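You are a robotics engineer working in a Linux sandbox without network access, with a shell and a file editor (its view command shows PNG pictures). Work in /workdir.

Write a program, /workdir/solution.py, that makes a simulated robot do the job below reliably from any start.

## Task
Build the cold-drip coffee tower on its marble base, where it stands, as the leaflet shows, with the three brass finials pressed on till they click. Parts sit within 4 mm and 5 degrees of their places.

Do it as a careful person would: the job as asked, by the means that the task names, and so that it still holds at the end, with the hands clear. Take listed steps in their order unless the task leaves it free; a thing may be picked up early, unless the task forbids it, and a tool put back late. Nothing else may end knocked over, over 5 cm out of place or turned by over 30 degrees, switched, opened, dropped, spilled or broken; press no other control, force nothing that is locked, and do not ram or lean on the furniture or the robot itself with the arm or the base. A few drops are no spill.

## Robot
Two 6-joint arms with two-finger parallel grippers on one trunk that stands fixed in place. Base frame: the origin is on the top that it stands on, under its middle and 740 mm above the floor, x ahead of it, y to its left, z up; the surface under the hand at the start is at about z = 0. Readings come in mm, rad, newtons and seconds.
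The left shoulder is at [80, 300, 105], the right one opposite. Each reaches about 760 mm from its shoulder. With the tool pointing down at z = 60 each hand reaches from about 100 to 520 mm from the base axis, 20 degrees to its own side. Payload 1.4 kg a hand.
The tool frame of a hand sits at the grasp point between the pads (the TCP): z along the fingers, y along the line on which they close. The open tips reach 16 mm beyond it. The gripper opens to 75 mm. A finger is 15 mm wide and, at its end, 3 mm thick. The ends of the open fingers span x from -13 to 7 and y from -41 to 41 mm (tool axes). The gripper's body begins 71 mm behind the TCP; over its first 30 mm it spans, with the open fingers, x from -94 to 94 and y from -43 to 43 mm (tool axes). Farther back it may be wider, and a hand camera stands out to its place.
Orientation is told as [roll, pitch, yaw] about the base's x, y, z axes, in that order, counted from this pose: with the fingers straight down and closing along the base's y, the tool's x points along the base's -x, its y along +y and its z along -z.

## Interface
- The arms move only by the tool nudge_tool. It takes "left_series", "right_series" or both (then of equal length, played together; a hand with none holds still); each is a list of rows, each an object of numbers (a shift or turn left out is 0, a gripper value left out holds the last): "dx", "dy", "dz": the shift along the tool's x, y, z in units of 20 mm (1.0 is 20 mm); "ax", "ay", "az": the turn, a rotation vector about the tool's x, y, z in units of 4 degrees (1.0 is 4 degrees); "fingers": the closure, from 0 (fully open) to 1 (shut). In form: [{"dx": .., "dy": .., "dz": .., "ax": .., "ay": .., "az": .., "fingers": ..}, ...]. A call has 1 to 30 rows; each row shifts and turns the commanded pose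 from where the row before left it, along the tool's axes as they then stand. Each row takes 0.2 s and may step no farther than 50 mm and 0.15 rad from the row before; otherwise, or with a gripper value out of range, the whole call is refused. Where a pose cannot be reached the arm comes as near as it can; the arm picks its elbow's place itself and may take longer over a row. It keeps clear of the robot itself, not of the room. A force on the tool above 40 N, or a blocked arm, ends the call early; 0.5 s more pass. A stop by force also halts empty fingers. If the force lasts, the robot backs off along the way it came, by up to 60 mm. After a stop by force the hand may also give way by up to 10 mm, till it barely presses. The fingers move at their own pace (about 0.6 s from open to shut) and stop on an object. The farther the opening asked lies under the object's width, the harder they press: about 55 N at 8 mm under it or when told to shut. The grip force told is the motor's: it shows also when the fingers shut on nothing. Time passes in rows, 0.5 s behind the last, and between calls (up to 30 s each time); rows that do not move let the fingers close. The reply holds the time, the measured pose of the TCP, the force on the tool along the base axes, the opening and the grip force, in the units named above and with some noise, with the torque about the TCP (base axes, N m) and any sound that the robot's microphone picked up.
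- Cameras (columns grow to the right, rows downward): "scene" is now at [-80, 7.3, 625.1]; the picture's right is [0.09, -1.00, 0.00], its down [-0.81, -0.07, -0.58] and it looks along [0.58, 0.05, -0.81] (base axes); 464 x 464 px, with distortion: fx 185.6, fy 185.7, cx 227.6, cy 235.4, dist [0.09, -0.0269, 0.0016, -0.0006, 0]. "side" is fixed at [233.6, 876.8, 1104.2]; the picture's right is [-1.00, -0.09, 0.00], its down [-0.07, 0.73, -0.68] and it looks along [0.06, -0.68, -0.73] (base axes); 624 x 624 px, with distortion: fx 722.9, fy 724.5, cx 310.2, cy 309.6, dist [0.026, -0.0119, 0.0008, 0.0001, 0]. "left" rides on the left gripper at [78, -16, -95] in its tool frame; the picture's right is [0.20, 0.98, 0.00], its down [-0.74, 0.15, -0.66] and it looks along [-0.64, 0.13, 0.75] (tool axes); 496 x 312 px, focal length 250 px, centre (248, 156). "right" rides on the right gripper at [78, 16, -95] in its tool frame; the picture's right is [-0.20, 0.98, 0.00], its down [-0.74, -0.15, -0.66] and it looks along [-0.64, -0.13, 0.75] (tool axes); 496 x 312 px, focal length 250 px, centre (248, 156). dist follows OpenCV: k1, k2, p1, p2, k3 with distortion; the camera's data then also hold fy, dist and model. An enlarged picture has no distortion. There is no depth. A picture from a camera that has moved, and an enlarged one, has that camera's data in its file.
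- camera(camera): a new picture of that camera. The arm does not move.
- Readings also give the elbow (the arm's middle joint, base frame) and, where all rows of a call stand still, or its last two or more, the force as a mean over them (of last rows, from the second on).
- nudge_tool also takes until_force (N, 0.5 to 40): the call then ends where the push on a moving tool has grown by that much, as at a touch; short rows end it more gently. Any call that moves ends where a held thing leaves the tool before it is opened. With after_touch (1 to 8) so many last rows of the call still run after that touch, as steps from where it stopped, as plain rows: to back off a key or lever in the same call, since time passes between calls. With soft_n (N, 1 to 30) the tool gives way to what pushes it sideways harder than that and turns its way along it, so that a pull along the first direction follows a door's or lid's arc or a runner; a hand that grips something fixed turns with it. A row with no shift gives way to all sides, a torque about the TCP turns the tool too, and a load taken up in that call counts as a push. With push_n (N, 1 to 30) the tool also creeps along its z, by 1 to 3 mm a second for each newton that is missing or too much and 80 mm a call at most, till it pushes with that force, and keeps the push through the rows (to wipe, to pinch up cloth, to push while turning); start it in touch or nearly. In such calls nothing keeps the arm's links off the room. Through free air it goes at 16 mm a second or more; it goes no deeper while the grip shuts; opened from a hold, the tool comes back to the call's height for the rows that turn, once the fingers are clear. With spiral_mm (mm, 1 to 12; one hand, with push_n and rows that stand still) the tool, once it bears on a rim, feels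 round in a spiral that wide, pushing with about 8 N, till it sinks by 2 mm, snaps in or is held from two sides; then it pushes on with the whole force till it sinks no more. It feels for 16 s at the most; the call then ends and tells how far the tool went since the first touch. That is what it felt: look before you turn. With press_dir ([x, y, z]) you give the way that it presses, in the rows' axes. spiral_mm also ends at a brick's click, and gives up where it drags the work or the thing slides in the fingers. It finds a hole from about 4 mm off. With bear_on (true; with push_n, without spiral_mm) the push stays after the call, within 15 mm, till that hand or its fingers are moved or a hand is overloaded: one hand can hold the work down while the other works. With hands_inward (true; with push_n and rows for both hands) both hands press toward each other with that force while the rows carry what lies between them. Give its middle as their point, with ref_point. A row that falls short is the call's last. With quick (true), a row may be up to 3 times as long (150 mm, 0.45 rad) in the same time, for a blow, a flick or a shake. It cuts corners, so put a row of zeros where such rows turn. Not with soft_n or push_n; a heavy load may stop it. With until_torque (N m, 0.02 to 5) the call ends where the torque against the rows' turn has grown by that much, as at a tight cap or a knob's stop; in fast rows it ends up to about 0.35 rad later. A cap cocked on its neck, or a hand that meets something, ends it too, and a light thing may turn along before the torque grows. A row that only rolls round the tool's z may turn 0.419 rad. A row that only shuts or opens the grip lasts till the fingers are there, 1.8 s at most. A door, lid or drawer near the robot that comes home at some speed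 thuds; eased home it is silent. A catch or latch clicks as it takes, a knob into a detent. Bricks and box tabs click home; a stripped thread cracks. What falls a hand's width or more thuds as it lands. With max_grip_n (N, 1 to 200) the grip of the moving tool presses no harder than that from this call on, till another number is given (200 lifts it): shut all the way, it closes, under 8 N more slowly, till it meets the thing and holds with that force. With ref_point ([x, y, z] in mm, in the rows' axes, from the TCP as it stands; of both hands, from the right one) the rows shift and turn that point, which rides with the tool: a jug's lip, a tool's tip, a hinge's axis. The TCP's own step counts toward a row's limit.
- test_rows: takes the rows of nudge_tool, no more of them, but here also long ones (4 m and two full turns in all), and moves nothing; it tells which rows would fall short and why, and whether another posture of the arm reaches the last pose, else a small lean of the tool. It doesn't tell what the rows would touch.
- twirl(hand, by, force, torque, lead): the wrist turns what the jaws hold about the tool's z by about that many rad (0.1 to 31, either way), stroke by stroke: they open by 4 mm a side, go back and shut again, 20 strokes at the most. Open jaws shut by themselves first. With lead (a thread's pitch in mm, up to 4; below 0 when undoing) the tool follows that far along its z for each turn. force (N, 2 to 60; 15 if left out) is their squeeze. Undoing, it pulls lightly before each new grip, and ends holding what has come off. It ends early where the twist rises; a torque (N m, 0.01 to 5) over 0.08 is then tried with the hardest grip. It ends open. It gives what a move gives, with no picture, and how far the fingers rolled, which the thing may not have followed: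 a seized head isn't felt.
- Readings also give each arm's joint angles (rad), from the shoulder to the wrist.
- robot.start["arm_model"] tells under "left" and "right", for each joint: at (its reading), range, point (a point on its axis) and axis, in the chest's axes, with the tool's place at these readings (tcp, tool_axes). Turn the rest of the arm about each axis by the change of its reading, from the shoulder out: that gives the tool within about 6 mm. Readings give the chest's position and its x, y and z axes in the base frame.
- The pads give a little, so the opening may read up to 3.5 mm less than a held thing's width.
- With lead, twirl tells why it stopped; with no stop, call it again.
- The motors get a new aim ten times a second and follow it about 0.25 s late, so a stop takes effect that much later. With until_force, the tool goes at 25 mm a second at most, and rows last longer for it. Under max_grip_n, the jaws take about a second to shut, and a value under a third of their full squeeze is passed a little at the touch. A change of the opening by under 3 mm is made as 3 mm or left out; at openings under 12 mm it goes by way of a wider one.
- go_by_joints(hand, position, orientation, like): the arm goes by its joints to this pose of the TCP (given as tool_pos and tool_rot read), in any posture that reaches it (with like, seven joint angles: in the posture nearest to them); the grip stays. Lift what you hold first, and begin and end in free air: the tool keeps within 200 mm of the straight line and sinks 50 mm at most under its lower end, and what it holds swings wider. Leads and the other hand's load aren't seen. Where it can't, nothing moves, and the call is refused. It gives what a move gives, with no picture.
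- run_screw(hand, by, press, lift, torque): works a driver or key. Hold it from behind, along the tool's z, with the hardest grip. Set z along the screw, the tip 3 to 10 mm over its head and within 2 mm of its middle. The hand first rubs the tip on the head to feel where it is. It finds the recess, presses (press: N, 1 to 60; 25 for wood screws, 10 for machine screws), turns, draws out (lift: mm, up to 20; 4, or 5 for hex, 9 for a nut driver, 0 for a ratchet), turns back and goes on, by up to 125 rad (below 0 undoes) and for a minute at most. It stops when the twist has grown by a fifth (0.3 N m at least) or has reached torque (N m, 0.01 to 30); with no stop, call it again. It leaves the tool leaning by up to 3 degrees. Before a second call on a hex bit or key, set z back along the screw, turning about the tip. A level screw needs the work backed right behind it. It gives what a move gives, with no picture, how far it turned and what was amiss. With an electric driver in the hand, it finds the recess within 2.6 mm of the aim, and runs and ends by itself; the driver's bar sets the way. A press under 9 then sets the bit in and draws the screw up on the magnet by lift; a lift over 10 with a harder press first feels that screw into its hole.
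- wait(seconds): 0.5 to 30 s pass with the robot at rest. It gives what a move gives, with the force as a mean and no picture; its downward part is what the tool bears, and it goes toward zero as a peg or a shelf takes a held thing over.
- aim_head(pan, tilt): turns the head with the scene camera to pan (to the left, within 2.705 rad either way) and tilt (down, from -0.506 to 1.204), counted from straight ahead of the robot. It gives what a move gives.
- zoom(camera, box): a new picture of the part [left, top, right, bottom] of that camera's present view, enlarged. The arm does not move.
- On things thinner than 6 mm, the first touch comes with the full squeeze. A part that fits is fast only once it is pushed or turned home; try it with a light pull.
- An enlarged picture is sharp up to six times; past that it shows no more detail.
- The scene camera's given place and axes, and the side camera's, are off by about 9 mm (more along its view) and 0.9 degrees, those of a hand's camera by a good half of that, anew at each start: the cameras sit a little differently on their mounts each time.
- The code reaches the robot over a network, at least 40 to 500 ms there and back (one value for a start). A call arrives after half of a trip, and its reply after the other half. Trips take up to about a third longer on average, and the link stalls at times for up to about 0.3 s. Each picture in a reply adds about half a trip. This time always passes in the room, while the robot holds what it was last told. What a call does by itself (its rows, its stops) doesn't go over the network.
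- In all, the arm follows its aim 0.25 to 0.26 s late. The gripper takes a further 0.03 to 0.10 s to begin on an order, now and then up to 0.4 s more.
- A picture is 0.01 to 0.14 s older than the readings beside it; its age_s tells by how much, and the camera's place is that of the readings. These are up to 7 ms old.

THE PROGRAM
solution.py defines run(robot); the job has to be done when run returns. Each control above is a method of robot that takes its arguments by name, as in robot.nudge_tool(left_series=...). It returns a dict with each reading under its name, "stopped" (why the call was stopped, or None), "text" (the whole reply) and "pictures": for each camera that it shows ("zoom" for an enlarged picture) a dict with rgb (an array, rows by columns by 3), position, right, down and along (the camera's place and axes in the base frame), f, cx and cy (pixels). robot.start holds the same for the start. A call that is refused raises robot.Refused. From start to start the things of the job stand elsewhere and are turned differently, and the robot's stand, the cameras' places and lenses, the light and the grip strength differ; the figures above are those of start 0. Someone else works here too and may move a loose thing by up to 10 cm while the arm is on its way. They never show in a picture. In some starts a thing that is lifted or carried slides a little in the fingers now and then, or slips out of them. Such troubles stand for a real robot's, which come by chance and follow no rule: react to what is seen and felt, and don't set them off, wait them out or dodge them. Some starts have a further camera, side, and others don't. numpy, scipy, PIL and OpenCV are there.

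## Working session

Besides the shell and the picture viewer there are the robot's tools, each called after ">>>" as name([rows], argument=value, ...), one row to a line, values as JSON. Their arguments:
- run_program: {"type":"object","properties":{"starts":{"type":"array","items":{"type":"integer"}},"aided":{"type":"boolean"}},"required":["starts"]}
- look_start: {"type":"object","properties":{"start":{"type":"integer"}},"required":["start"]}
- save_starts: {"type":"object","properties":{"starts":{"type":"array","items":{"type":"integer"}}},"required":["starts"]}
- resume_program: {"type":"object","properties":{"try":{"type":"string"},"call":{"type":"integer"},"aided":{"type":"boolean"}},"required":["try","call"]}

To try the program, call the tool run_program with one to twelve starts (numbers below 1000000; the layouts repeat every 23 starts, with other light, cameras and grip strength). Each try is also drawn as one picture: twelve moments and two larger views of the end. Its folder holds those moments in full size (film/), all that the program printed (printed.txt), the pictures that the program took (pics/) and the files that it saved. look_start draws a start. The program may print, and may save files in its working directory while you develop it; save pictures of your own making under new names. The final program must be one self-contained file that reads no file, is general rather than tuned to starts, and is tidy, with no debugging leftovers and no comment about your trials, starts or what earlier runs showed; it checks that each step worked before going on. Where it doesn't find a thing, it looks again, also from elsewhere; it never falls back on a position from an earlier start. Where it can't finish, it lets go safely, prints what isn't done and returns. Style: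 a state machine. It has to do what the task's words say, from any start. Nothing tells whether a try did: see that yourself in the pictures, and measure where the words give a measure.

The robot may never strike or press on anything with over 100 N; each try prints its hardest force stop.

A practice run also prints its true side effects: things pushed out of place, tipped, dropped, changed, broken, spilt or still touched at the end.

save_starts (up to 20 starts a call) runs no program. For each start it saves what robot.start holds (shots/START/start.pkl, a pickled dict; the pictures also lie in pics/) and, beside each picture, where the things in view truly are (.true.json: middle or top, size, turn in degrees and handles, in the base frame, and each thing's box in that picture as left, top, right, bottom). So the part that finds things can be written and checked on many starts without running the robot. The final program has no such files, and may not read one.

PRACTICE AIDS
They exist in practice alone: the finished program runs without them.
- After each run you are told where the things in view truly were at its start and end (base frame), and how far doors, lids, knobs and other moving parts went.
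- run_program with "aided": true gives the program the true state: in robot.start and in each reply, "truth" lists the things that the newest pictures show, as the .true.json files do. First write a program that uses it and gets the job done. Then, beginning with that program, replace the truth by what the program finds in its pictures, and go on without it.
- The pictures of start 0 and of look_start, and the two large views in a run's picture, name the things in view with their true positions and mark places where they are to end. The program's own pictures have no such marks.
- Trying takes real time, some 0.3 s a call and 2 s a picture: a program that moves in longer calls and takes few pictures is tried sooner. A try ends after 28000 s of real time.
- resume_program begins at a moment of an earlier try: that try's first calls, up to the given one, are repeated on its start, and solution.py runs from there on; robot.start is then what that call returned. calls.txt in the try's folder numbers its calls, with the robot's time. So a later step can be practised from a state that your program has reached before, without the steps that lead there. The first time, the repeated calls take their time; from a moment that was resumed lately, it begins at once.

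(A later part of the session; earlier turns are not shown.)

```bash
cd /workdir; cat src/d_view.py src/e_world.py
```

```text
# ---------------------------------------------------------------------------------------------------- pictures

OPPONENT_COLOURS = np.array([[0.33, 0.34, 0.33], [0.7, 0, -0.7], [-0.5, 1, -0.5]], np.float32)


class View:
    """One picture of a hand camera, with the readings that go with it."""

    def __init__(self, arm, other, readings, picture):
        self.arm, self.readings, self.picture, self.pose = arm, readings, picture, arm.camera.pose
        self.own_arm, self.other_arm = copy(arm), copy(other)
        self.image = cv2.GaussianBlur(picture['rgb'].astype(np.float32), (0, 0), 0.7) @ OPPONENT_COLOURS.T
        self.size = np.array(self.image.shape[1::-1])
        self.focal, self.centre = picture['f'], np.array([picture['cx'], picture['cy']]) - 0.5
        self.grain = max(0.6, float(np.median(norm(self.image[:, 2:] - self.image[:, :-2]))) / 2)
        self.maps = {}

    @property
    def eye(self):
        return self.pose[:3, 3]

    def project(self, points):
        """Pixels and depths of points."""
        local = (points - self.eye) @ self.pose[:3, :3]
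        return self.centre + self.focal * local[..., :2] / np.maximum(local[..., 2:], 1), local[..., 2]

    def rays(self, pixels):
        return np.c_[(pixels - self.centre) / self.focal, np.ones(len(pixels))] @ self.pose[:3, :3].T

    def frames(self, points, border=3):
        pixels, depth = self.project(points)
        return (depth > 15) & (pixels > border).all(-1) & (pixels < self.size - 1 - border).all(-1)

    def flow(self, points):
        """Pixels moved for each mm that the points move: n x 2 x 3."""
        axes, (pixels, depth) = self.pose[:3, :3].T, self.project(points)
        return (self.focal * axes[:2] - (pixels - self.centre)[:, :, None] * axes[2]) / depth[:, None, None]

    def peaks(self, pixels, normals, reach):
        """The offsets and strengths of the edges that cross the lines along the normals."""
        steps = np.arange(-reach - 2, reach + 3)
        lines = pixels[:, None] + steps[:, None] * normals[:, None]
        aside = (normals[:, ::-1] * [1, -1])[:, None]
        colours = np.mean([cv2.remap(self.image, (lines + k * aside).astype(np.float32), None, cv2.INTER_LINEAR,
                                     borderMode=cv2.BORDER_REPLICATE) for k in (-2, -0.7, 0.7, 2)], 0)
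        slope = norm(colours[:, 2:] - colours[:, :-2]) / 2
        before, here, after = slope[:, :-2], slope[:, 1:-1], slope[:, 2:]
        top = (here > before) & (here >= after)
        offsets = steps[2:-2] + np.where(top, (before - after) / np.minimum(2 * (before - 2 * here + after), -1e-6), 0)
        return offsets, top * here ** 4 / (here ** 4 + (1.8 * self.grain) ** 4) * np.minimum(here / 20, 1) ** 0.4

    def edge_maps(self, blur):
        """For eight directions, how much more edge there is at each pixel than round about it, in per cent."""
        if not self.maps:
            dx, dy = (cv2.Sobel(self.image, cv2.CV_32F, k, 1 - k, scale=1 / 8) for k in (1, 0))
            slopes = [norm(math.cos(a) * dx + math.sin(a) * dy) for a in np.arange(8) * math.pi / 8]
            edges = np.array([np.maximum(slopes[k] - 1.5 * slopes[k - 4], 0) ** 2 for k in range(8)])
            self.maps[0] = np.uint8(100 * edges / (edges + (1.8 * self.grain) ** 2))
        if blur not in self.maps:
            maps = [cv2.GaussianBlur(np.float32(edge), (0, 0), blur) for edge in self.maps[0]]
            maps = [edge - cv2.blur(edge, (8 * blur + 7,) * 2) for edge in maps]
            self.maps[blur] = np.pad(np.int8(np.rint(maps)), ((0, 0), (1, 1), (1, 1)))
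        return self.maps[blur]

    def lookup(self, maps, layers, pixels):
        """Values of maps that have an empty border, which stands for all that is outside the picture."""
        x, y = np.moveaxis(np.clip(pixels + 1.5, 0, self.size + 1).astype(np.int32), -1, 0)
        return maps[layers, y, x].astype(np.float32)


def power_of_two(blur):
    return int(2 ** np.clip(round(math.log2(blur)), 0, 3))


def direction_layers(normals):
    return np.rint(np.arctan2(normals[..., 1], normals[..., 0]) * 8 / math.pi).astype(int) % 8


class Outline:
    """The edge points that a thing of this kind and pose shows in a view, and how they move with its twist."""

    def __init__(self, view, kind, T, hidden, pitch=5):
        local_eye = apply(inverse(T), view.eye[None])[0]
        rows = kind.edges(local_eye, pitch / view.focal)
        rows = rows[view.frames(apply(T, rows[:, :3]))]
        rows = rows[~kind.hides(local_eye, rows[:, :3])]
        rows = rows[~hidden(apply(T, rows[:, :3]))]
        self.view, self.points = view, apply(T, rows[:, :3])
        self.pixels, depth = view.project(self.points)
        self.scale = view.focal / depth
        flow = view.flow(self.points)
        tangents = unit(np.einsum('nij,nj->ni', flow, rows[:, 3:] @ T[:3, :3].T))
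        self.normals = tangents[:, ::-1] * [-1, 1]
        self.drift = flow @ motion(self.points, T[:3, 3])
        self.jacobian = np.einsum('ni,nij->nj', self.normals, self.drift)

    def __len__(self):
        return len(self.points)

    def doubt(self, covariance):
        """How many pixels the edges may be off."""
        return math.sqrt(np.mean(np.sum(self.jacobian @ covariance * self.jacobian, 1)))

    def search(self, covariance):
        """The twist, among those that the covariance allows, that lays the outline best on the picture's edges."""
        root, doubt = np.linalg.cholesky(covariance), self.doubt(covariance)
        some = slice(0, None, 1 + len(self) // 300)
        layers, count = direction_layers(self.normals[some]), int(np.clip(200 * doubt, 1500, 5000))
        best, width = np.zeros((1, 6)), 1.4
        while width * doubt > 1.5:
            blur = power_of_two(width * doubt / 6)
            tries = best[CHANCE.integers(len(best), size=count)] + width * CHANCE.standard_normal((count, 6))
            tries[:len(best)] = best
            pixels = self.pixels[some] + np.tensordot(tries @ root.T, self.drift[some], (1, 2))
            score = self.view.lookup(self.view.edge_maps(blur), layers, pixels).mean(1)
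            best = tries[np.argsort(np.sum(tries ** 2, 1) * 0.004 * score.max() - score)[:count // 75]]
            width *= 0.45
        return root @ best[0]

    def equations(self, peaks, step, looseness):
        """Information matrix and vector for the twist, and the edges' support, when the outline moves by step."""
        offsets, strengths = peaks
        noise = np.hypot(0.8, 0.15 * self.scale)
        near = strengths * np.exp(-0.5 * ((offsets - (self.jacobian @ step)[:, None]) / (looseness * noise)[:, None]) ** 2)
        total = near.sum(1)
        found, belief = np.sum(near * offsets, 1) / np.maximum(total, 1e-9), total / (total + 0.12)
        weighted = self.jacobian.T * (belief / noise ** 2 * min(1, 60 / len(self)))
        return weighted @ self.jacobian, weighted @ found, belief.mean()

    def peaks(self, looseness):
        return self.view.peaks(self.pixels, self.normals, int(3 * looseness * math.hypot(0.8, 0.15 * self.scale.max())) + 1)


@dataclass
class Fit:
    """The twist that lays a thing on its edges in pictures, as information about that twist."""
    step: np.ndarray
    information: np.ndarray
    evidence: np.ndarray
    support: float
    count: int


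def fit_edges(sights, kind, T, covariance, step):
    """Fits a thing's pose to its edges. sights pairs each view with a test for hidden points; None if too few show."""
    prior = np.linalg.inv(covariance)
    for looseness in (2.5, 1.6, 1, 1):
        outlines = [Outline(view, kind, twist(T, step), hidden) for view, hidden in sights]
        outlines = [outline for outline in outlines if len(outline) > 11]
        if not outlines:
            return None
        peaks, extra = [outline.peaks(looseness) for outline in outlines], np.zeros(6)
        counts = [len(outline) for outline in outlines]
        for _ in range(3):
            matrices, vectors, supports = zip(*(o.equations(p, extra, looseness) for o, p in zip(outlines, peaks)))
            information, evidence = sum(matrices), sum(vectors)
            extra = np.linalg.solve(information + prior, evidence - prior @ step)
        evidence = evidence + information @ step
        step = step + extra
    return Fit(step, information, evidence, np.average(supports, weights=counts), sum(counts))


# ------------------------------------------------------------------------------------------------- world model

class Body:
    """A thing with a pose: in the base frame, or in the tool's frame while an arm holds it.

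    sure tells that it has been seen closely enough to know which way it lies.
    """

    def __init__(self, kind, local, slots):
        self.kind, self.local, self.slots, self.holder = kind, local, slots, None
        self.sure = True

    @property
    def pose(self):
        return self.holder.tool() @ self.local if self.holder else self.local

    @property
    def middle(self):
        return along(self.pose, self.kind.height / 2)


class World:
    """A Kalman filter over the errors of both arms and the poses of all things."""
    MODEL_ERROR = spread(0.15, 0.1 * DEG)
    SCENE_ERROR = spread(1, 0.3 * DEG)
    LEAST_SUPPORT = 0.6

    def __init__(self, reply):
        self.arms, self.things, self.bodies = [Arm('left'), Arm('right')], [], []
        self.covariance = np.zeros((0, 0))
        self.base = self.mat = None
        self.readings, self.uncharted = reply, []
        for arm in self.arms:
            arm.read(reply)
            arm.slots = self.new_slots(np.diag(arm.ERROR_SIZES ** 2))
            arm.camera = self.new_body(None, arm.camera_mount, spread(7, 0.45 * DEG), holder=arm)
            arm.fingers = self.new_body(None, pose(), spread(0.01, 1e-5), holder=arm)

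    def new_slots(self, covariance):
        self.covariance = block_diag(self.covariance, covariance)
        return np.arange(len(self.covariance) - len(covariance), len(self.covariance))

    def new_body(self, kind, T, covariance, **ties):
        body = Body(kind, T, self.new_slots(covariance))
        self.bodies.append(body)
        self.put(body, T, covariance, **ties)
        return body

    def add(self, kind, T, covariance, anchor=None):
        self.things.append(self.new_body(kind, T, covariance, anchor=anchor))
        return self.things[-1]

    def put(self, body, T, covariance, holder=None, anchor=None):
        """Gives a body a new pose, known that well in its holder's frame, from its anchor or else on its own."""
        tie = np.zeros((6, len(self.covariance)))
        if anchor:
            tie = transfer(anchor.pose[:3, 3], T[:3, 3]) @ self.sensitivity(anchor)
        body.local, body.holder = T, holder
        shared = tie @ self.covariance
        self.covariance[body.slots], self.covariance[:, body.slots] = shared, shared.T
        self.covariance[np.ix_(body.slots, body.slots)] = shared @ tie.T + covariance

    def lose(self, thing):
        """Gives up a thing that is not where it was; it may be anywhere in a box round that place."""
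        self.things.remove(thing)
        top = MAT_TOP + max(thing.kind.height, thing.kind.radius)
        self.uncharted.append(thing.middle * [1, 1, 0] + np.array([(-130, -130, -top), (130, 130, top)]))

    def loosen(self, body, covariance):
        self.covariance[np.ix_(body.slots, body.slots)] += covariance

    def strain(self, arm):
        """Allows for a touch, which bends the arm and may shift what it holds."""
        play = arm.slots[arm.PLAY]
        self.covariance[play, play] += (2 * arm.ERROR_SIZES[arm.PLAY]) ** 2
        if arm.held:
            self.loosen(arm.held, spread(0.5, 0.7 * DEG))

    def other(self, arm):
        return self.arms[arm is self.arms[0]]

    def read(self, reply):
        """Takes in new readings; as far as an arm has moved, its play is no longer known."""
        self.readings = reply
        for arm in self.arms:
            before = arm.q
            arm.read(reply)
            kept = math.exp(-max(norm(arm.q - before) - 0.004, 0) / 0.15)
            play = arm.slots[arm.PLAY]
            arm.errors[arm.PLAY] *= kept
            self.covariance[play] *= kept
            self.covariance[:, play] *= kept
            self.covariance[play, play] += (1 - kept ** 2) * arm.ERROR_SIZES[arm.PLAY] ** 2

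    def sensitivity(self, body):
        """The twist of a body in the base frame for each of the filter's unknowns."""
        matrix = np.zeros((6, len(self.covariance)))
        matrix[:, body.slots] = np.eye(6)
        if body.holder:
            tool = body.holder.tool()
            matrix[:, body.slots] = block_diag(tool[:3, :3], tool[:3, :3])
            matrix[:, body.holder.slots] = transfer(tool[:3, 3], body.pose[:3, 3]) @ body.holder.sensitivity()
        return matrix

    def relative(self, body, observer):
        """The same for the twist of a body as another body sees it."""
        return self.sensitivity(body) - transfer(observer.pose[:3, 3], body.pose[:3, 3]) @ self.sensitivity(observer)

    def doubt(self, body, observer):
        """How far the foot of a body may be off sideways, as another body sees it."""
        matrix = self.relative(body, observer)[:2]
        return math.sqrt(np.linalg.eigvalsh(matrix @ self.covariance @ matrix.T).max())

    def correct(self, matrix, fit, error):
        """The filter's update for a fit of matrix @ unknowns, which has this error beyond its noise."""
        damping = np.linalg.inv(np.eye(6) + fit.information @ error)
        information, shared = damping @ fit.information, self.covariance @ matrix.T
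        gain = shared @ np.linalg.inv(np.eye(6) + information @ matrix @ shared)
        change = gain @ damping @ fit.evidence
        self.covariance -= gain @ information @ shared.T
        self.covariance = (self.covariance + self.covariance.T) / 2
        for arm in self.arms:
            arm.errors += change[arm.slots]
        for body in self.bodies:
            body.local = twist(body.local, change[body.slots])

    def hidden_test(self, view, spared=()):
        """A function that tells which points the arms and the things, but for the spared ones, hide in this view."""
        hiders = [Placed(thing.kind, thing.pose) for thing in self.things if thing not in spared]

        def hidden(points):
            result = view.other_arm.hides(view.eye, points, own=False)
            if view.arm.fingers not in spared:
                result |= view.own_arm.hides(view.eye, points, own=True)
            for hider in hiders:
                result |= hider.hides(view.eye, points)
            return result
        return hidden

    def fit(self, view, kind, T, spared, covariance, least=12):
        """Searches a view for a shape near a pose and fits it there; None where less than least edge points show."""
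        hidden = self.hidden_test(view, spared)
        outline = Outline(view, kind, T, hidden)
        if len(outline) < least:
            return None
        return fit_edges([(view, hidden)], kind, T, covariance, outline.search(covariance))

    def measure(self, view, body, leeway=None):
        """Corrects the filter by a body's edges. Returns their support, or None where too little of it shows.

        If the body isn't where it should be, it is sought as far off as the covariance leeway allows.
        """
        view.pose = view.arm.camera.pose
        matrix = self.relative(body, view.arm.camera)
        covariance = matrix @ self.covariance @ matrix.T + self.MODEL_ERROR
        fit = self.fit(view, body.kind, body.pose, [body], covariance)
        if fit and leeway is not None:
            tie = matrix[:, body.slots]
            wide = self.fit(view, body.kind, body.pose, [body], covariance + tie @ leeway @ tie.T)
            if wide and wide.support > max(fit.support + 0.04, self.LEAST_SUPPORT):
                self.loosen(body, leeway)
                fit = wide
        if fit and fit.support >= self.LEAST_SUPPORT:
            self.correct(matrix, fit, self.MODEL_ERROR)
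            view.pose = view.arm.camera.pose
        return fit and fit.support

    def measure_fingers(self, view):
        """Tells the camera's place on the hand from the outline of the fingers, and whether that has worked."""
        view.arm.fingers.kind = finger_kind(view.arm.opening)
        matrix = self.relative(view.arm.fingers, view.arm.camera)
        covariance = matrix @ self.covariance @ matrix.T + self.MODEL_ERROR
        for _ in range(12):
            fit = self.fit(view, view.arm.fingers.kind, view.arm.tool(), [view.arm.fingers], covariance)
            if fit and fit.support > 0.75:
                self.correct(matrix, fit, self.MODEL_ERROR)
                return True
        return False

    def lock(self, view):
        """Corrects the arm by the whole scene; where that is farther off than expected, its errors are doubted anew."""
        arm, origin = view.arm, self.base.pose
        view.pose = arm.camera.pose
        still = [thing for thing in self.things if not thing.holder]
        scene = Kind('scene', [Placed(thing.kind, inverse(origin) @ thing.pose) for thing in still])
        matrix, anew = self.relative(self.base, arm.camera), np.diag(np.square(0.4 * arm.ERROR_SIZES))
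        covariance = matrix @ self.covariance @ matrix.T + self.SCENE_ERROR
        fit = self.fit(view, scene, origin, still, covariance, 60)
        if fit and fit.support < self.LEAST_SUPPORT:
            tie = matrix[:, arm.slots]
            wide = self.fit(view, scene, origin, still, covariance + tie @ anew @ tie.T, 150)
            if wide and wide.support > max(fit.support + 0.12, 0.55):
                self.covariance[np.ix_(arm.slots, arm.slots)] += anew
                fit = wide
                dbg('   RELOCK', wide.support, wide.step)  #dbg
        if fit and fit.support > 0.52:
            self.correct(matrix, fit, self.SCENE_ERROR)
        view.pose = arm.camera.pose
        view.locked = fit and round(fit.support, 2)  #dbg

    def observe(self, view, things, leeway=None):
        """Measures things in one view, those that fill most of it first. Returns the support for each that shows.

        leeway tells for some of them how far they may have been displaced.
        """
        self.lock(view)
        sizes = {thing: len(Outline(view, thing.kind, thing.pose, self.hidden_test(view, [thing]), 10)) for thing in things}
        order = sorted((thing for thing in things if sizes[thing] > 5), key=sizes.get, reverse=True)
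        supports = {thing: self.measure(view, thing, (leeway or {}).get(thing)) for thing in order}
        return {thing: support for thing, support in supports.items() if support is not None}

    def revisit(self, views):
        """Yields earlier views with the arms as they then stood."""
        now = self.readings
        for view in views:
            self.read(view.readings)
            yield view
            view.maps.clear()
        self.read(now)
```

```bash
cd /workdir; cat src/g_paths.py src/gs_search.py
```

```text
# --------------------------------------------------------------------------------------------- keeping clear

FAR = 60
WAY_MARGIN = 18
JOINT_LEVERS = np.array([500, 450, 400, 250, 220, 130])
LIFTING = np.array([0, -2.2, 0.6, 0, 0, 0]) / 1000
# Boxes (least and greatest x, y, z) as seen from the mat: table, mat, wall, leaflet and the two bins.
ROOM = np.array([[(-2000, -2000, -500), (2000, 2000, -MAT_TOP)],
                 [(-146, -372, -50), (124, 372, 0)],
                 [(275, -2000, -50), (2000, 2000, 2000)],
                 [(35, -900, -50), (300, -388, 330)],
                 [(-600, -1000, -50), (50, -595, 140)],
                 [(-600, 680, -50), (50, 1100, 140)]], float)
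# Boxes in the base frame: where parts may stand until they are found, and the room until the mat is.
PARTS_ANYWHERE = np.array([(200, -2000, -500), (2000, 2000, 155)], float)
ROOM_ANYWHERE = np.array([[(610, -2000, 0), (2000, 2000, 2000)], [(420, -2000, 0), (2000, -300, 330)]], float)
CAMERA_POLE = np.array([[0, 60, 0, 700, -10, 0]], float)
ARM_FOOT = np.array([[0, 42, 0, 120, 0, 0]], float)
REST = unchain(pose((250, 0, 270), turn(1, -33 * DEG) @ DOWNWARD))


def travel(a, b):
    """Roughly how far the hand moves between two sets of joint angles."""
    return norm((a - b) * JOINT_LEVERS)


def tube_rows(T, tubes):
    """Rows of centre, axis, middle radius, half wall, half height and rounding."""
    inner, outer, bottom, top, x, y = tubes.T
    middle = np.where(inner > 0, (inner + outer) / 2, 0)
    return np.c_[apply(T, np.c_[x, y, (bottom + top) / 2]), np.tile(T[:3, 2], (len(x), 1)),
                 middle, outer - middle, (top - bottom) / 2, 0 * x]


def tube_distances(points, rows):
    offsets = [points[:, k, None] - rows[:, k] for k in range(3)]
    height = sum(offset * rows[:, 3 + k] for k, offset in enumerate(offsets))
    radius = np.sqrt(np.maximum(sum(offset * offset for offset in offsets) - height * height, 0))
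    a, b = np.abs(radius - rows[:, 6]) - rows[:, 7], np.abs(height) - rows[:, 8]
    return np.hypot(np.maximum(a, 0), np.maximum(b, 0)) + np.minimum(np.maximum(a, b), 0) - rows[:, 9]


class Obstacles:
    """All that one arm has to keep clear of.

    moved gives things other poses than their own, or None to leave them out; parked has the other arm at its rest;
    wary counts in the places where things that have not been found may be.
    """

    def __init__(self, world, arm, moved=None, parked=False, wary=True):
        self.arm = arm
        poses = {thing: thing.pose for thing in world.things if thing.holder is not arm} | (moved or {})
        rows = [tube_rows(T, thing.kind.tubes) for thing, T in poses.items() if T is not None]
        other = world.other(arm)
        q, hand = REST if parked else other.q, other.hand_spheres(other.opening)[::2]
        centres, radii = other.link_spheres(q)
        centres, radii = np.vstack([centres, apply(other.tool(q), hand[:, :3])]), np.r_[radii, hand[:, 3] + 10]
        rows += [tube_rows(pose(), CAMERA_POLE), tube_rows(other.foot, ARM_FOOT),
                 np.c_[centres, np.zeros((len(radii), 6)), radii]]
        self.rows = np.vstack(rows).astype(np.float32)
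        self.rooms = [(inverse(world.mat.pose), ROOM) if world.mat else (pose(), ROOM_ANYWHERE)]
        self.rooms += [(pose(), box[None]) for box in world.uncharted if wary]

    def distance(self, points):
        """From points (... x n x 3) to the nearest obstacle; exact up to FAR."""
        shape, points = points.shape[:-1], points.reshape(-1, 3)
        result = np.full(len(points), 2.0 * FAR, np.float32)
        for site, boxes in self.rooms:
            local = apply(site, points).astype(np.float32)
            for low, high in boxes.astype(np.float32):
                if (np.maximum(low - local.max(0), local.min(0) - high) < 2 * FAR).all():
                    beyond = np.maximum(low - local, local - high)
                    result = np.minimum(result, norm(np.maximum(beyond, 0)) + np.minimum(beyond.max(1), 0))
        for start in range(0, len(points), 1000):
            some = points[start:start + 1000].astype(np.float32)
            near = tube_distances(some.mean(0)[None], self.rows)[0] < norm(some - some.mean(0)).max() + FAR
            nearest = tube_distances(some, self.rows[near]).min(1, initial=2 * FAR)
            result[start:start + 1000] = np.minimum(result[start:start + 1000], nearest)
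        return result.reshape(shape)

    def clearance(self, q, opening, load=None):
        """The gap that the arm keeps at each row of joint angles; load holds spheres in the tool's frame."""
        return np.minimum(*self.gaps(q, opening, load))

    def gaps(self, q, opening, load=None):
        """The same for the fingers and for all the rest."""
        spheres = self.arm.hand_spheres(opening)
        spheres = spheres if load is None else np.vstack([spheres, load])
        points = apply(self.arm.tool(q), spheres[:, :3])
        centres, radii = self.arm.link_spheres(q)
        gaps = self.distance(np.concatenate([points, centres], 1)) - np.r_[spheres[:, 3], radii]
        foot = tube_distances(points.reshape(-1, 3), tube_rows(self.arm.foot, ARM_FOOT)).reshape(len(q), -1)
        upper_arm = norm(points[:, ::3, None] - centres[:, None, -6:]).min(2) - radii[-1] - spheres[::3, 3]
        fingers, rest = np.split(gaps, [2 * len(FINGER_SPHERES)], 1)
        return fingers.min(1, initial=FAR), np.c_[rest, foot - spheres[:, 3], upper_arm].min(1, initial=FAR)


def line(a, b):
    """Joint angles from a to b, some 8 mm apart."""
    return np.linspace(a, b, 2 + int(travel(a, b) / 8))


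def route(clearance, start, goal):
    """Joint angles of a free way from start to goal, or None.

    The way keeps WAY_MARGIN off all things, less near an end that has less room. It is the shortest one over
    random postures, of which more are drawn for as long as none is free.
    """
    ends = np.array([start, goal])
    room = clearance(ends)

    def free(q):
        needed = (room - 0.15 * np.abs(room) - 0.5 + 0.12 * travel(q[:, None], ends)).min(1)
        return clearance(q) >= np.minimum(needed, WAY_MARGIN)

    nodes, verdicts = ends, {}
    for _ in range(5):
        costs = travel(nodes[:, None], nodes) + 40
        for (i, j), passable in verdicts.items():
            costs[i, j] = costs[j, i] = costs[i, j] * passable
        for _ in range(120):
            before = dijkstra(costs, indices=1, return_predecessors=True)[1]
            way = [0]
            while way[-1] > 1 or len(way) == 1:
                way.append(before[way[-1]])
            if way[-1] != 1:
                break
            legs = list(zip(way[:-1], way[1:]))
            for i, j in legs:
                if (i, j) not in verdicts:
                    verdicts[i, j] = free(line(nodes[i], nodes[j])).all()
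                if not verdicts[i, j]:
                    costs[i, j] = costs[j, i] = 0
                    break
            else:
                return np.vstack([line(nodes[i], nodes[j])[1:] for i, j in legs])
        share, width = CHANCE.choice([0, 0, 0.5, 1, 1], (90, 1)), CHANCE.choice([25, 60, 120], (90, 1))
        drawn = start + share * (goal - start) + width * (CHANCE.standard_normal((90, 6)) / JOINT_LEVERS + LIFTING)
        drawn = np.clip(drawn, JOINT_LOW + 0.06, JOINT_HIGH - 0.06)
        drawn = drawn[(slack(drawn) > 0.03) & free(drawn)]
        nodes = np.vstack([nodes, drawn[np.argsort(-clearance(drawn), kind='stable')[:30]]]) if len(drawn) else nodes
    return None


def viewpoint(world, arm, target, size, distance, elevation, unlike=(), moved=None):
    """Joint angles from which the arm's camera sees a ball of this size well, or None.

    The view is to be near the given distance and elevation and from another side than the points in unlike.
    """
    far, high, around, roll = grid(distance * np.array([0.75, 1, 1.3, 1.7]), np.arange(5, 80, 10) * DEG,
                                   np.arange(0, 360, 15) * DEG, np.arange(-90, 91, 30) * DEG)
    R = turn(2, around) @ turn(1, high + math.pi / 2) @ turn(2, roll + math.pi / 2)
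    eyes = target - far[:, None] * R[..., 2]
    q = arm.joints(pose(eyes, R @ turn(0, -17 * DEG)) @ inverse(arm.camera.local))
    cost = 1.5 * np.abs(np.log(far / distance)) + 1.2 * np.abs(high - elevation) + travel(q, arm.q) / 1500
    for point in unlike:
        cost += 2 * np.maximum(0.9 - angle_between(eyes - target, point - target), 0)
    order = [i for i in np.argsort(cost + 1e3 * (slack(q) < 0.06))[:500] if slack(q[i]) >= 0.06]
    if not order:
        return None
    q, eyes, R, cost = q[order], eyes[order], R[order], cost[order]
    room = Obstacles(world, arm).clearance(q, FULL_OPENING)
    cost = cost + np.maximum(40 - room, 0) / 30 + 1e3 * (room < 22)
    aims = target + 0.35 * size * (R[:, None, :, 0] * np.array([-1, -0.5, 0, 0.5, 1])[:, None])
    reach = unit(eyes[:, None] - aims)[:, :, None] * np.arange(0.6 * size + 8, 240, 11)[:, None]
    blocked = Obstacles(world, arm, moved, wary=False).distance(aims[:, :, None] + reach).min(2) < 1
    cost = cost + 2.5 * blocked.mean(1)
    return q[np.argmin(cost)] if cost.min() < 100 else None


# --------------------------------------------------------------------------------------------------- searching

# Mean and spread of log(red / green), log(green / blue) and log(green), taking the mat for a neutral grey.
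MATERIALS = {name: np.array(colour, np.float32) for name, colour in {
    'table': [(0.234, 0.295, -0.075), (0.05, 0.06, 0.2)],
    'mat': [(0.01, 0.015, 0.02), (0.03, 0.035, 0.15)],
    'black': [(0, 0, -1.2), (0.09, 0.09, 0.35)],
    'white': [(0.01, 0, 0.45), (0.03, 0.04, 0.15)],
    'steel': [(0, 0.01, -0.3), (0.03, 0.04, 0.2)],
    'oak': [(0.28, 0.45, -0.5), (0.04, 0.06, 0.16)],
    'cork': [(0.34, 0.42, -0.53), (0.06, 0.09, 0.2)],
    'walnut': [(0.28, 0.21, -0.85), (0.06, 0.08, 0.3)],
    'brass': [(0.25, 0.9, -0.15), (0.09, 0.28, 0.42)],
    'amber': [(0.45, 0.73, -0.45), (0.06, 0.18, 0.14)],
    'blue': [(-0.32, -0.25, -0.33), (0.07, 0.06, 0.18)]}.items()}
BACKGROUND = ('table', 'mat', 'black')
VOXEL = 6
SEARCH_LOW, SEARCH_HIGH = np.array([70, -570, 0]), np.array([700, 570, 170])
LEAN = 14 * DEG
COARSE_SHIFTS = np.transpose(grid(np.linspace(-9, 9, 9), np.linspace(-9, 9, 9), [-3, 0, 3, 6]))
FINE_SHIFTS = np.transpose(grid(*[np.linspace(-1.5, 1.5, 3)] * 3))


def log_colours(view):
    red, green, blue = np.moveaxis(np.log(cv2.pyrDown(view.picture['rgb']) + np.float32(4)), -1, 0)
    return np.stack([red - green, green - blue, green], -1)


def colour_cast(views):
    """By how much a camera's colours are off, judged by the wooden top that fills much of its views."""
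    colours = np.vstack([log_colours(view).reshape(-1, 3) for view in views])
    return np.median(colours[np.abs(colours[:, :2].sum(1) - 0.575) < 0.225], 0) - MATERIALS['table'][0]


def likelihood(colours, material):
    mean, deviation = MATERIALS[material]
    return np.exp(-0.5 * np.sum(np.square((colours - mean) / deviation), -1)) / deviation.prod()


class Search:
    """Finds things in a set of views: their colour tells where they may be, and their edges decide."""
    LEAST, SURE = 11.5, 19

    def __init__(self, world, views):
        self.world, self.views = world, views
        self.colours = [log_colours(view) - view.arm.colour_cast for view in views]
        self.in_sight = [self.uncovered(view) for view in views]
        self.floors = self.floor_points()
        top = np.maximum(SEARCH_HIGH, (self.floors[:, 2].max() + 60) * UP)
        self.shape = tuple(((top - SEARCH_LOW) // VOXEL).astype(int))

    @staticmethod
    def uncovered(view):
        """Where no arm is in the way, for the pixels of log_colours."""
        rows, columns = grid(np.arange(1.5, view.size[1], 4), np.arange(1.5, view.size[0], 4))
        points = view.eye + 300 * view.rays(np.c_[columns, rows])
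        covered = view.own_arm.hides(view.eye, points, own=True) | view.other_arm.hides(view.eye, points, own=False)
        return ~covered.reshape(view.size[::-1] // 4).repeat(2, 0).repeat(2, 1)

    def floor_points(self):
        """Where a thing may rest: on the table, on the mat and on the tops of wide, level things."""
        x, y = grid(*(np.arange(low, high, VOXEL) for low, high in zip(SEARCH_LOW[:2], SEARCH_HIGH)))
        points = np.c_[x, y, 0 * x]
        if not self.world.mat:
            return points + MAT_TOP * UP
        local = apply(inverse(self.world.mat.pose), points)[:, None, :2]
        on_mat, *others = ((local > ROOM[1:, 0, :2]) & (local < ROOM[1:, 1, :2])).all(2).T
        floors = [(points + MAT_TOP * on_mat[:, None] * UP)[~np.any(others, 0)]]
        for thing in self.world.things:
            for _, outer, _, top, *at in thing.kind.tubes[thing.kind.tubes[:, 1] > 50]:
                centre = apply(thing.pose, np.array([[*at, top]]))[0]
                floors.append(points[norm(points[:, :2] - centre[:2]) < outer] + centre * UP)
        return np.vstack(floors)

    def unexplained(self, view):
        """A weight for the pixels of log_colours that is low on the known things."""
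        weight = np.ones(view.size[::-1] // 2, np.float32)
        a = np.arange(16) * math.pi / 8
        for thing in self.world.things:
            for _, outer, bottom, top, x, y in thing.kind.tubes:
                rims = np.vstack([np.c_[x + (outer + 3) * np.cos(a), y + (outer + 3) * np.sin(a), 0 * a + z] for z in (bottom, top)])
                pixels, depth = view.project(apply(thing.pose, rims))
                if depth.min() > 30:
                    cv2.fillConvexPoly(weight, cv2.convexHull(np.int32(pixels / 2 + 0.5)), 0.06)
        return weight

    def volume(self, material):
        """For each voxel, how much more the views show the material there than round about it."""
        totals = np.zeros(self.shape + (2,), np.float32)
        for view, colours, in_sight in zip(self.views, self.colours, self.in_sight):
            own, weight = likelihood(colours, material), in_sight * self.unexplained(view)
            layers = np.dstack([weight * own / (own + sum(likelihood(colours, other) for other in BACKGROUND) + 2), weight])
            lens = np.c_[view.focal * LEVEL[:, :2] / 2, np.r_[view.centre / 2, 1]] @ view.pose[:3, :3].T
            (x, y, z), corner = VOXEL * lens.T, lens @ (SEARCH_LOW - view.eye)
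            found = [cv2.warpPerspective(layers, np.c_[y, x, corner + level * z], self.shape[1::-1],
                                         flags=cv2.INTER_LINEAR | cv2.WARP_INVERSE_MAP) for level in range(self.shape[2])]
            depth = sum(np.float32(k * step[2]) for k, step in zip(np.indices(self.shape, sparse=True), (x, y, z)))
            depth = np.maximum(depth + np.float32(corner[2]), 1e-3)
            totals += np.stack(found, 2) * np.minimum(np.minimum(depth / 80, 350 / depth), 1)[..., None] ** 2
        shares = totals[..., 0] / (totals[..., 1] + 0.7)
        return shares - 0.8 * cv2.blur(shares, (17, 17))

    def cells(self, points):
        """The flat index into a volume for each of these offsets from its corner."""
        return np.rint(points / VOXEL).astype(int) @ [self.shape[1] * self.shape[2], self.shape[2], 1]

    @staticmethod
    def stances(kind):
        """The poses, over the origin, in which a thing of this kind may rest or lean."""
        leaning = kind.resting(np.full(8, LEAN), np.arange(8) * math.pi / 4)
        return kind.stances(24) if len(kind.spins) > 1 else np.vstack([leaning, kind.stances(24)])

    def free(self, kind, T):
        """Whether a thing at this pose would keep out of the known things."""
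        spheres = kind.spheres()
        return all((tube_distances(apply(T, spheres[:, :3]), tube_rows(thing.pose, thing.kind.tubes)).min(1)
                    > 0.2 * spheres[:, 3] - 3).all() for thing in self.world.things)

    def suspects(self, kind, count):
        """Yields for up to count spots, the likeliest first, the poses in which the thing may be there."""
        stances, volume, cells = self.stances(kind), self.volume(kind.coat[0]), self.cells(self.floors - SEARCH_LOW)
        coats = self.cells(apply(stances, kind.coat_points()))
        matches = np.array([volume.take(coat[:, None] + cells, mode='clip').mean(0) for coat in coats])
        favour = np.where(stances[:, 2, 2, None] > 0.999, 1.4, 1)
        for _ in range(8 * count):
            stance, place = np.unravel_index(np.argmax(matches * favour), matches.shape)
            best, distances = matches[stance, place], norm((self.floors - self.floors[place]) * [1, 1, 6])
            if best < 0.08 or not count:
                return
            near = np.flatnonzero(distances < 10 + kind.height / 5)
            places = near[np.argmax(matches[:, near], 1)]
            shares = matches[np.arange(len(stances)), places] / best
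            poses = [shifted(stances[i], self.floors[places[i]]) for i in np.argsort(-shares) if shares[i] > 0.7]
            poses = [T for T in poses if self.free(kind, T)]
            matches[np.ix_(shares > 0.7, distances < 10 + kind.radius / 2)] = 0
            if poses:
                count -= 1
                self.best = best  #dbg
                yield poses

    def sights(self, kind, T, count):
        """The views that show most of a thing at this pose, each with its test for hidden points."""
        sights = [(view, self.world.hidden_test(view)) for view in self.views]
        sizes = [len(Outline(view, kind, T, hidden, 8)) for view, hidden in sights]
        return [sights[i] for i in np.argsort(sizes)[::-1][:count] if sizes[i] >= max(sizes) / 3 and sizes[i] > 4]

    @staticmethod
    def edge_match(sights, kind, T, shifts, blur):
        """How well the thing's edges lie on those of the views, blurred by so many mm, for each of the shifts."""
        total, count = np.zeros(len(shifts)), 30
        for view, hidden in sights:
            outline = Outline(view, kind, T, hidden, 6)
            maps = view.edge_maps(power_of_two(blur * view.focal / norm(view.eye - T[:3, 3])))
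            pixels = outline.pixels + np.tensordot(shifts, outline.drift[..., :3], (1, 2))
            total += view.lookup(maps, direction_layers(outline.normals), pixels).sum(1)
            count += len(outline)
        return total / count

    def trial(self, kind, poses):
        """Fits the thing at one spot. Returns the score of the best fit and its pose."""
        sights, results = self.sights(kind, poses[0], 4), [(0, None)]
        if len(sights) >= min(2, len(self.views)):
            matches = np.array([self.edge_match(sights, kind, T, COARSE_SHIFTS, 2.2) for T in poses])
            for i in np.argsort(-matches.max(1))[:5]:
                T = shifted(poses[i], COARSE_SHIFTS[np.argmax(matches[i])])
                covariance = spread(3, 7 * DEG)
                first = Outline(sights[0][0], kind, T, sights[0][1])
                start = first.search(covariance / 4) if len(sights) == 1 and len(first) else np.zeros(6)
                fit = fit_edges(sights, kind, T, covariance, start)
                if fit and self.free(kind, T := twist(T, fit.step)):
                    results.append((np.mean([self.edge_match([sight], kind, T, FINE_SHIFTS, 0.3).max() for sight in sights]), T))
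        self.results = sorted((round(r[0]) for r in results), reverse=True)  #dbg
        return max(results, key=lambda result: result[0])

    def find(self, kind, count):
        """Adds up to count things of this kind to the world and returns them."""
        found, doubtful = [], []

        def accept(score, T):
            if len(found) < count and score > self.LEAST and self.free(kind, T):
                found.append(self.world.add(kind, T, spread(3, 4 * DEG), anchor=self.world.base))
                found[-1].sure = score > self.SURE and kind is not FINIAL

        for poses in self.suspects(kind, count + 3):
            score, T = self.trial(kind, poses)
            dbg('   trial', kind.name, self.results, 'colour %.2f' % self.best, T is not None and (along(T, kind.height / 2).round(), T[:3, 2]))  #dbg
            if score > self.SURE:
                accept(score, T)
            else:
                doubtful.append((score, T))
            if len(found) == count:
                break
        for score, T in sorted(doubtful, key=lambda result: -result[0]):
            accept(score, T)
        return found
```

```bash
cd /workdir; cat src/h_hands.py src/i_grasps.py
```

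```text
# ------------------------------------------------------------------------------------------------------ moving

PICTURE_SIZE = np.array([496, 312])
FOCAL_LENGTH = 250
FRICTION_LAG = np.array([0.14, 0.2, 0.17, 0.2, 0.18, 0.2]) * DEG
MOST_SAG = np.array([1.5, 2, 2, 4, 4, 3]) * DEG


class Setback(Exception):
    """A step did not go as planned; the job goes on from what is then seen."""


class Hands:
    """Moves the arms, works the fingers and takes pictures; all readings go into the world model."""

    def __init__(self, robot, world):
        self.robot, self.world = robot, world
        self.heard, self.settled = '', False
        for arm in world.arms:
            arm.command = arm.q

    def call(self, control, **arguments):
        reply = getattr(self.robot, control)(**arguments)
        self.settled = control == 'wait'
        self.world.read(reply)
        dbg_call(self, control, arguments, reply)  #dbg
        self.heard += str(reply.get('heard', ''))
        return reply

    def play(self, arm, commands, pause=1, **options):
        """Plays one row for each set of commanded joint angles. Tells whether all of them ran."""
        commands = np.vstack([arm.command, commands])
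        steps = between(arm.nominal(commands[:-1]), arm.nominal(commands[1:]))
        counts = np.ceil(np.maximum(norm(steps[:, :3]) / 46, norm(steps[:, 3:]) / 0.14) + 1e-9).astype(int)
        legs = [np.linspace(a, b, count + 1)[1:] for a, b, count in zip(commands, commands[1:], counts)]
        poses = arm.nominal(np.vstack([arm.command] + legs))
        steps = between(pose(), inverse(poses[:-1]) @ poses[1:]) / np.repeat([20, 4 * DEG], 3)
        rows = [dict(zip(('dx', 'dy', 'dz', 'ax', 'ay', 'az'), map(float, step))) for step in steps]
        rows += [{'dx': 0.0}] * pause
        for first in range(0, len(rows), 30):
            reply = self.call('nudge_tool', **{f'{arm.side}_series': rows[first:first + 30]}, **options)
            if reply['stopped'] or any('out of reach' in key for key in reply):
                arm.command = arm.q
                return False
        arm.command = commands[-1]
        return True

    def follow(self, arm, way, push=0, learn=0.5):
        """Plays one row for each set of joint angles, with the command ahead by as much as the soft joints trail.

        They trail by their friction, by the sag under a load, which is learnt from where they come to rest, and
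        by what it takes to push down with a force of push.
        """
        onward = way[-1] - np.vstack([arm.q, way])[max(-len(way) - 1, -3)]
        lead = arm.sag + FRICTION_LAG * np.tanh(onward / (0.15 * DEG)) + push * arm.lead_per_newton(way[-1])
        share = np.minimum(np.arange(1, len(way) + 1) / min(len(way), 4), 1)[:, None]
        commands = way + share * lead + (1 - share) * (arm.command - arm.q)
        done = self.play(arm, np.clip(commands, JOINT_LOW + 0.004, JOINT_HIGH - 0.004))
        arm.sag = np.clip(arm.sag + done * learn * (way[-1] - arm.q), -MOST_SAG, MOST_SAG)
        return done

    def go(self, arm, goal):
        """Takes the arm, with what it holds, to these joint angles by a free way; faster where there is more room."""
        load = load_spheres(arm.held.kind, arm.held.local) if arm.held else None
        outside = Obstacles(self.world, arm).clearance(arm.q[None], arm.opening, load)[0] > 0
        obstacles = Obstacles(self.world, arm, wary=outside)

        def clearance(q):
            return obstacles.clearance(q, arm.opening, load)

        way = route(clearance, arm.q, goal)
        if way is None:
            raise Setback(f'the {arm.side} arm has no free way')
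        way = np.vstack([arm.q, way])
        poses, pace, chosen = arm.nominal(way), np.clip(clearance(way), 9, 45), [0]
        for i in range(1, len(way) - 1):
            step = between(poses[chosen[-1]], poses[i + 1])
            limit = min(pace[chosen[-1]:i + 2].min(), 12 + 0.5 * travel(way[i], goal), 12 * len(chosen))
            if norm(step[:3]) + 100 * norm(step[3:]) > limit or norm(step[3:]) > 0.12:
                chosen.append(i)
        if not self.follow(arm, way[chosen[1:] + [-1]]):
            raise Setback(f'the {arm.side} arm was stopped on its way')

    def park(self, arm):
        if travel(arm.q, REST) > 30:
            self.go(arm, REST)

    def slide(self, arm, T, pace=8, **options):
        """Moves the tool straight to a true pose, by pace mm a row. Tells whether nothing stopped it."""
        step = between(arm.tool(), T)
        count = max(1, math.ceil(norm(step[:3]) / pace), math.ceil(norm(step[3:]) / 0.05))
        return self.follow(arm, arm.joints(twist(arm.tool(), np.linspace(0, 1, count + 1)[1:, None] * step)), **options)

    def steer(self, arm, T, tolerance, tries=3, pace=8):
        """Slides the tool to a pose, and again for as long as it is off by more than the tolerance."""
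        for _ in range(tries):
            error = between(arm.tool(), T)
            dbg('   steer', error[:3].round(1), (error[3:] / DEG).round(1))  #dbg
            if max(norm(error[:2]), abs(error[2]) / 2, norm(error[3:]) / (2 * DEG)) < tolerance:
                break
            if not self.slide(arm, T, pace):
                raise Setback(f'the {arm.side} hand was stopped')

    def set_fingers(self, arm, opening, **options):
        if abs(opening - arm.opening) > 1.5:
            closure = float(np.clip(1 - opening / FULL_OPENING, 0, 1))
            self.call('nudge_tool', **{f'{arm.side}_series': [{'fingers': closure}]}, **options)

    def picture(self, arm, points=None):
        """A view from the arm's camera: all of it, or enlarged to what frames the points."""
        if not self.settled:
            self.call('wait', seconds=0.5)
        box = None if points is None else framing(apply(inverse(arm.camera.pose), points))
        if box:
            picture = self.robot.zoom(camera=arm.side, box=box)['pictures']['zoom']
        else:
            picture = self.robot.camera(camera=arm.side)['pictures'][arm.side]
        DBG['calls'] += 1  #dbg
        return View(arm, self.world.other(arm), self.world.readings, picture)


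def framing(points):
    """The box of a hand camera's picture that frames points given in its axes; None if that is nearly all of it."""
    pixels = PICTURE_SIZE / 2 + FOCAL_LENGTH * points[:, :2] / np.maximum(points[:, 2:], 20)
    low, high = np.clip([pixels.min(0), pixels.max(0)], 0, PICTURE_SIZE)
    share = max(((high - low) / PICTURE_SIZE).max(), 0.2)
    if share > 0.9:
        return None
    half = share * PICTURE_SIZE / 2
    middle = np.clip((low + high) / 2, half, PICTURE_SIZE - half)
    return np.r_[middle - half, middle + half].clip(0).tolist()


def load_spheres(kind, local):
    spheres = kind.spheres()
    return np.c_[apply(local, spheres[:, :3]), spheres[:, 3]]


# ------------------------------------------------------------------------------------------------------ grasps

SLANT_STEP = 5 * DEG
SLANTS = np.arange(-180 * DEG, 179 * DEG, SLANT_STEP)
SPINS = np.arange(0, 359 * DEG, 15 * DEG)
HOVER = 14
STAND_OFF = 40


@dataclass
class Handling:
    """How a kind of part is handled.

    grips are (height on its axis, width there, mm toward the fingertips, mm off its axis), the best one first.
    depth is how far it goes into its seat and proud how far short of that it may stop, squeeze the force of the grip,
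    room the gap at each open finger, leeway and fall how far it may be tilted and above its seat when it is let go,
    period the spin after which it fits again, and press the most force that it may take to snap it home.
    """
    grips: list
    depth: float
    proud: float = 2.5
    squeeze: float = 200
    room: float = 8
    leeway: float = 0
    fall: float = 0
    period: float = SPINS[1]
    press: float = 0

    @property
    def opening(self):
        return min(self.grips[0][1] + 2 * self.room, FULL_OPENING)

    @property
    def rise(self):
        return min(self.depth, 35) + HOVER

    def holds(self, opening):
        """Whether shut fingers that read this opening have the part by its grip."""
        return -7 < opening - self.grips[0][1] < 4


POST_HANDLING = Handling([(height, 18.6, 3, 0) for height in (58, 75, 92)], depth=11)
HANDLING = {
    CARAFE: Handling([(80, 52.6, 5, 0)], depth=3, squeeze=30, room=10),
    LONG_POST: POST_HANDLING,
    SHORT_POST: POST_HANDLING,
    SHELF: Handling([(8, 57, 8, 47), (8, 57, 8, -47)], depth=PIN_LENGTH, room=7.5, period=120 * DEG),
    CUP: Handling([(70, 56, 0, 0)], depth=STEP, squeeze=30, room=9),
    FILTER: Handling([(43, 14, 9, 0)], depth=55, room=5, fall=6),
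    SCREEN: Handling([(21, 30, 9, 0)], depth=5),
    FINIAL: Handling([(17, 22, 8, 0)], depth=11, proud=4.5, press=26),
    TANK: Handling([(68, 56, 0, 0), (88, 56, 0, 0)], depth=STEP, squeeze=30, room=9),
    LID: Handling([(28, 19, 8, 0)], depth=7, proud=4, leeway=16 * DEG),
}


def putting_by(kind):
    """The handling for setting a part down on its way; it may be tilted so far that its far end drops a little."""
    leeway = min(math.atan(11 / max(kind.radius, kind.height / 2)), 21 * DEG)
    return replace(HANDLING[kind], depth=0, proud=8, leeway=leeway, fall=0, period=SPINS[1], press=0)


@dataclass
class Plan:
    """One arm's way to move a part: grasp is the tool's pose in the part's frame; rest is a stop on the way."""
    cost: float = np.inf
    arm: Arm = None
    part: Body = None
    grasp: np.ndarray = None
    rest: np.ndarray = None


def cheapest(plans):
    """The best of the plans, or None if none of them can be done."""
    return min((plan for plan in plans if np.isfinite(plan.cost)), key=lambda plan: plan.cost, default=None)


def grasp_poses(kind):
    """The tool's poses in a part's frame, by grip, slant and spin, and what each grip and slant costs."""
    grips = np.array(HANDLING[kind].grips, float)
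    height, _, pad, offset = grips.T
    centres, tips = pose(np.c_[0 * pad, offset, height]), pose(-pad[:, None] * UP)
    grasps = centres[:, None] @ pose(R=turn(1, -SLANTS) @ DOWNWARD) @ tips[:, None]
    costs = 0.4 * np.abs(SLANTS - 45 * DEG) + 0.25 * np.arange(len(grips))[:, None] * (offset[:, None] == 0)
    return pose(R=turn(2, SPINS)) @ grasps[:, :, None], costs


def stance_costs(obstacles, tools, opening, rise, press=0):
    """What it costs the arm to work at these tool poses, rise mm above them and pressing down; inf where it can't."""
    arm, shape, tools = obstacles.arm, tools.shape[:-2], tools.reshape(-1, 4, 4)
    costs = np.full(len(tools), np.inf)
    q = arm.joints(tools)
    lead = press * arm.lead_per_newton(q) if press else 0 * q
    room = np.min([slack(q), slack(arm.joints(shifted(tools, rise * UP))), slack(q + lead) + 0.04], 0)
    lowest = apply(tools, arm.bulk[:, :3])[..., 2] - arm.bulk[:, 3]
    able = np.flatnonzero((room > 0.025) & (lowest.min(1) > 0))
    if len(able):
        fingers, rest = obstacles.gaps(q[able], opening)
        cost = (0.04 / (room[able] - 0.01) + 1.5 * np.exp(-fingers / 3) + 3 * np.exp(-rest / 10)
                + 0.15 * np.sum(q[able, 4:] ** 2, 1) + 2 * np.abs(lead[able]).max(1))
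        costs[able] = np.where((fingers > 0) & (rest > 2), cost, np.inf)
    return costs.reshape(shape)


def station(world, arm, part, T, wanted=None, press=0):
    """The stance costs for all grasps of a part at this pose, or for the wanted grips and slants alone."""
    handling, (grasps, _) = HANDLING[part.kind], grasp_poses(part.kind)
    costs = np.full(grasps.shape[:3], np.inf)
    wanted = np.ones(grasps.shape[:2], bool) if wanted is None else wanted
    if wanted.any():
        obstacles = Obstacles(world, arm, {part: T}, parked=True, wary=False)
        costs[wanted] = stance_costs(obstacles, T @ grasps[wanted], handling.opening, handling.rise, press)
    return costs


def arrival(world, arm, part, seat, handling):
    """What it costs to bring a part in each grasp to a seat: it may be spun on the way, and tilted a little."""
    costs = station(world, arm, part, shifted(seat, handling.fall * UP), press=handling.press)
    costs = np.min([np.roll(costs, k, 2) for k in range(0, len(SPINS), round(handling.period / SPINS[1]))], 0)
    reach = int(handling.leeway / SLANT_STEP)
    return np.min([np.roll(costs, k, 1) + 0.5 * abs(k) for k in range(-reach, reach + 1)], 0)


def best_grasp(world, arm, part, onward, failed, rest=None):
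    """The plan for the grasp that costs least, with what it costs onward; grasps like the failed ones cost more."""
    grasps, preference = grasp_poses(part.kind)
    costs = onward + preference[..., None] + station(world, arm, part, part.pose, np.isfinite(onward).any(2))
    for plan in failed:
        if plan.arm is arm and plan.part is part:
            costs += 0.7 * np.exp(-np.square(angle_between(grasps[..., :3, 2], plan.grasp[:3, 2]) / (20 * DEG)))
    index = np.unravel_index(np.argmin(costs), costs.shape)
    return Plan(costs[index], arm, part, grasps[index], rest)


def plan_move(world, parts, seat, failed):
    """The cheapest way to bring one of these parts, all of one kind, straight to the seat; None if there is none."""
    plans = []
    for arm in world.arms:
        onward = arrival(world, arm, parts[0], seat, HANDLING[parts[0].kind])
        plans += [best_grasp(world, arm, part, onward, failed) for part in parts]
    return cheapest(plans)


def resting_places(world, part):
    """Poses in which a part can be put by: at free spots of the table, and on empty holders if it is wide and flat."""
    kind, site = part.kind, world.mat.pose
    taken = np.vstack([tube_rows(thing.pose, thing.kind.tubes) for thing in world.things if thing is not part])
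    spots = np.transpose(grid(np.arange(-230, 100, 15), np.arange(-345, 346, 15)))
    off_mat = np.maximum(ROOM[1, 0, :2] - spots, spots - ROOM[1, 1, :2]).max(1)
    spots = apply(site, np.c_[spots, -MAT_TOP * (off_mat > 0)])
    room = np.minimum(tube_distances(spots + 20 * UP, taken).min(1), 2 * np.abs(off_mat)).clip(None, 110)
    places = []
    for handy in ((230, 0, 0), (330, 250, 0), (330, -250, 0)):
        best = np.argmax(room - 0.3 * norm(spots - handy))
        if room[best] > max(kind.radius, kind.height / 2) + 10:
            places += list(shifted(kind.stances(8), spots[best]))
    if kind in (LID, SCREEN):
        tops = site @ pose([(*at, HOLDER_TOP) for at in HOLDERS])
        places += [top for top in tops if tube_distances(along(top, 8)[None], taken).min() > 22]
    return places


def stopovers(world, part, seat):
    """Yields the resting places for a part, each with what it costs to take it on from there to its seat."""
    onward = {arm: arrival(world, arm, part, seat, HANDLING[part.kind]) for arm in world.arms}
    for rest in resting_places(world, part):
        yield rest, min((costs + station(world, arm, part, rest, np.isfinite(costs).any(2))).min()
                        for arm, costs in onward.items())


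def plan_detour(world, part, seat, failed):
    """The cheapest way to put a part by so that a new grasp takes it to its seat; None if there is none."""
    return cheapest(best_grasp(world, arm, part, cost + arrival(world, arm, part, rest, putting_by(part.kind)), failed, rest)
                    for rest, cost in stopovers(world, part, seat) if np.isfinite(cost) for arm in world.arms)


def plan_placing(world, arm, seat, handling):
    """What it costs the arm to set what it holds on a seat, and the best pose for it, seen from the seat."""
    part, R = arm.held, seat[:3, :3]
    reach = int(handling.leeway / (2 * DEG))
    spins, tilts = grid(np.arange(0, 359 * DEG, handling.period), np.arange(-reach, reach + 1) * 2 * DEG)
    turns = turn(2, spins) @ rotation(tilts[:, None] * unit(part.local[1, :3] * [1, 1, 0]))
    lifts = (part.kind.foot_height(angle_between((R @ turns)[..., 2], UP))
             - part.kind.foot_height(angle_between(R[:, 2], UP)))
    fits = pose(lifts[:, None] * R[2], turns)
    tools = shifted(seat @ fits, handling.fall * UP) @ inverse(part.local)
    costs = stance_costs(Obstacles(world, arm, parked=True, wary=False), tools, arm.opening + handling.room,
                         handling.depth - handling.fall + HOVER / 2, handling.press)
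    costs += 0.15 * np.abs(tilts) / DEG
    return costs.min(), fits[np.argmin(costs)]


def plan_putting_by(world, plan, seat):
    """The plan changed so that what its arm holds is set down, best where it can be taken on; None if it can't be."""
    handling = putting_by(plan.part.kind)
    return cheapest(replace(plan, cost=min(cost, 30) + plan_placing(world, plan.arm, rest, handling)[0], rest=rest)
                    for rest, cost in stopovers(world, plan.part, seat))


def stand_off(world, arm, tool, opening):
    """A pose of the tool from which the open hand comes to this pose, or to which it leaves, on a free straight line."""
    angles = np.arange(-60, 61, 15) * DEG
    ways = np.outer(np.sin(angles), tool[:3, 0]) - np.outer(np.cos(angles), tool[:3, 2])
    lengths = np.array([0.15, 0.3, 0.5, 0.75, 1]) * STAND_OFF
    poses = shifted(tool, ways[:, None] * lengths[:, None])
    q = arm.joints(poses.reshape(-1, 4, 4))
    fingers, rest = (gaps.reshape(len(ways), -1) for gaps in Obstacles(world, arm, wary=False).gaps(q, opening))
    costs = (np.sum(np.exp(-fingers / 3) + 2 * np.exp(-rest / 8), 1) + 0.1 * np.abs(angles)
             + 100 * np.maximum(0.04 - slack(q), 0).reshape(len(ways), -1).max(1))
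    return poses[np.argmin(costs), -1]
```

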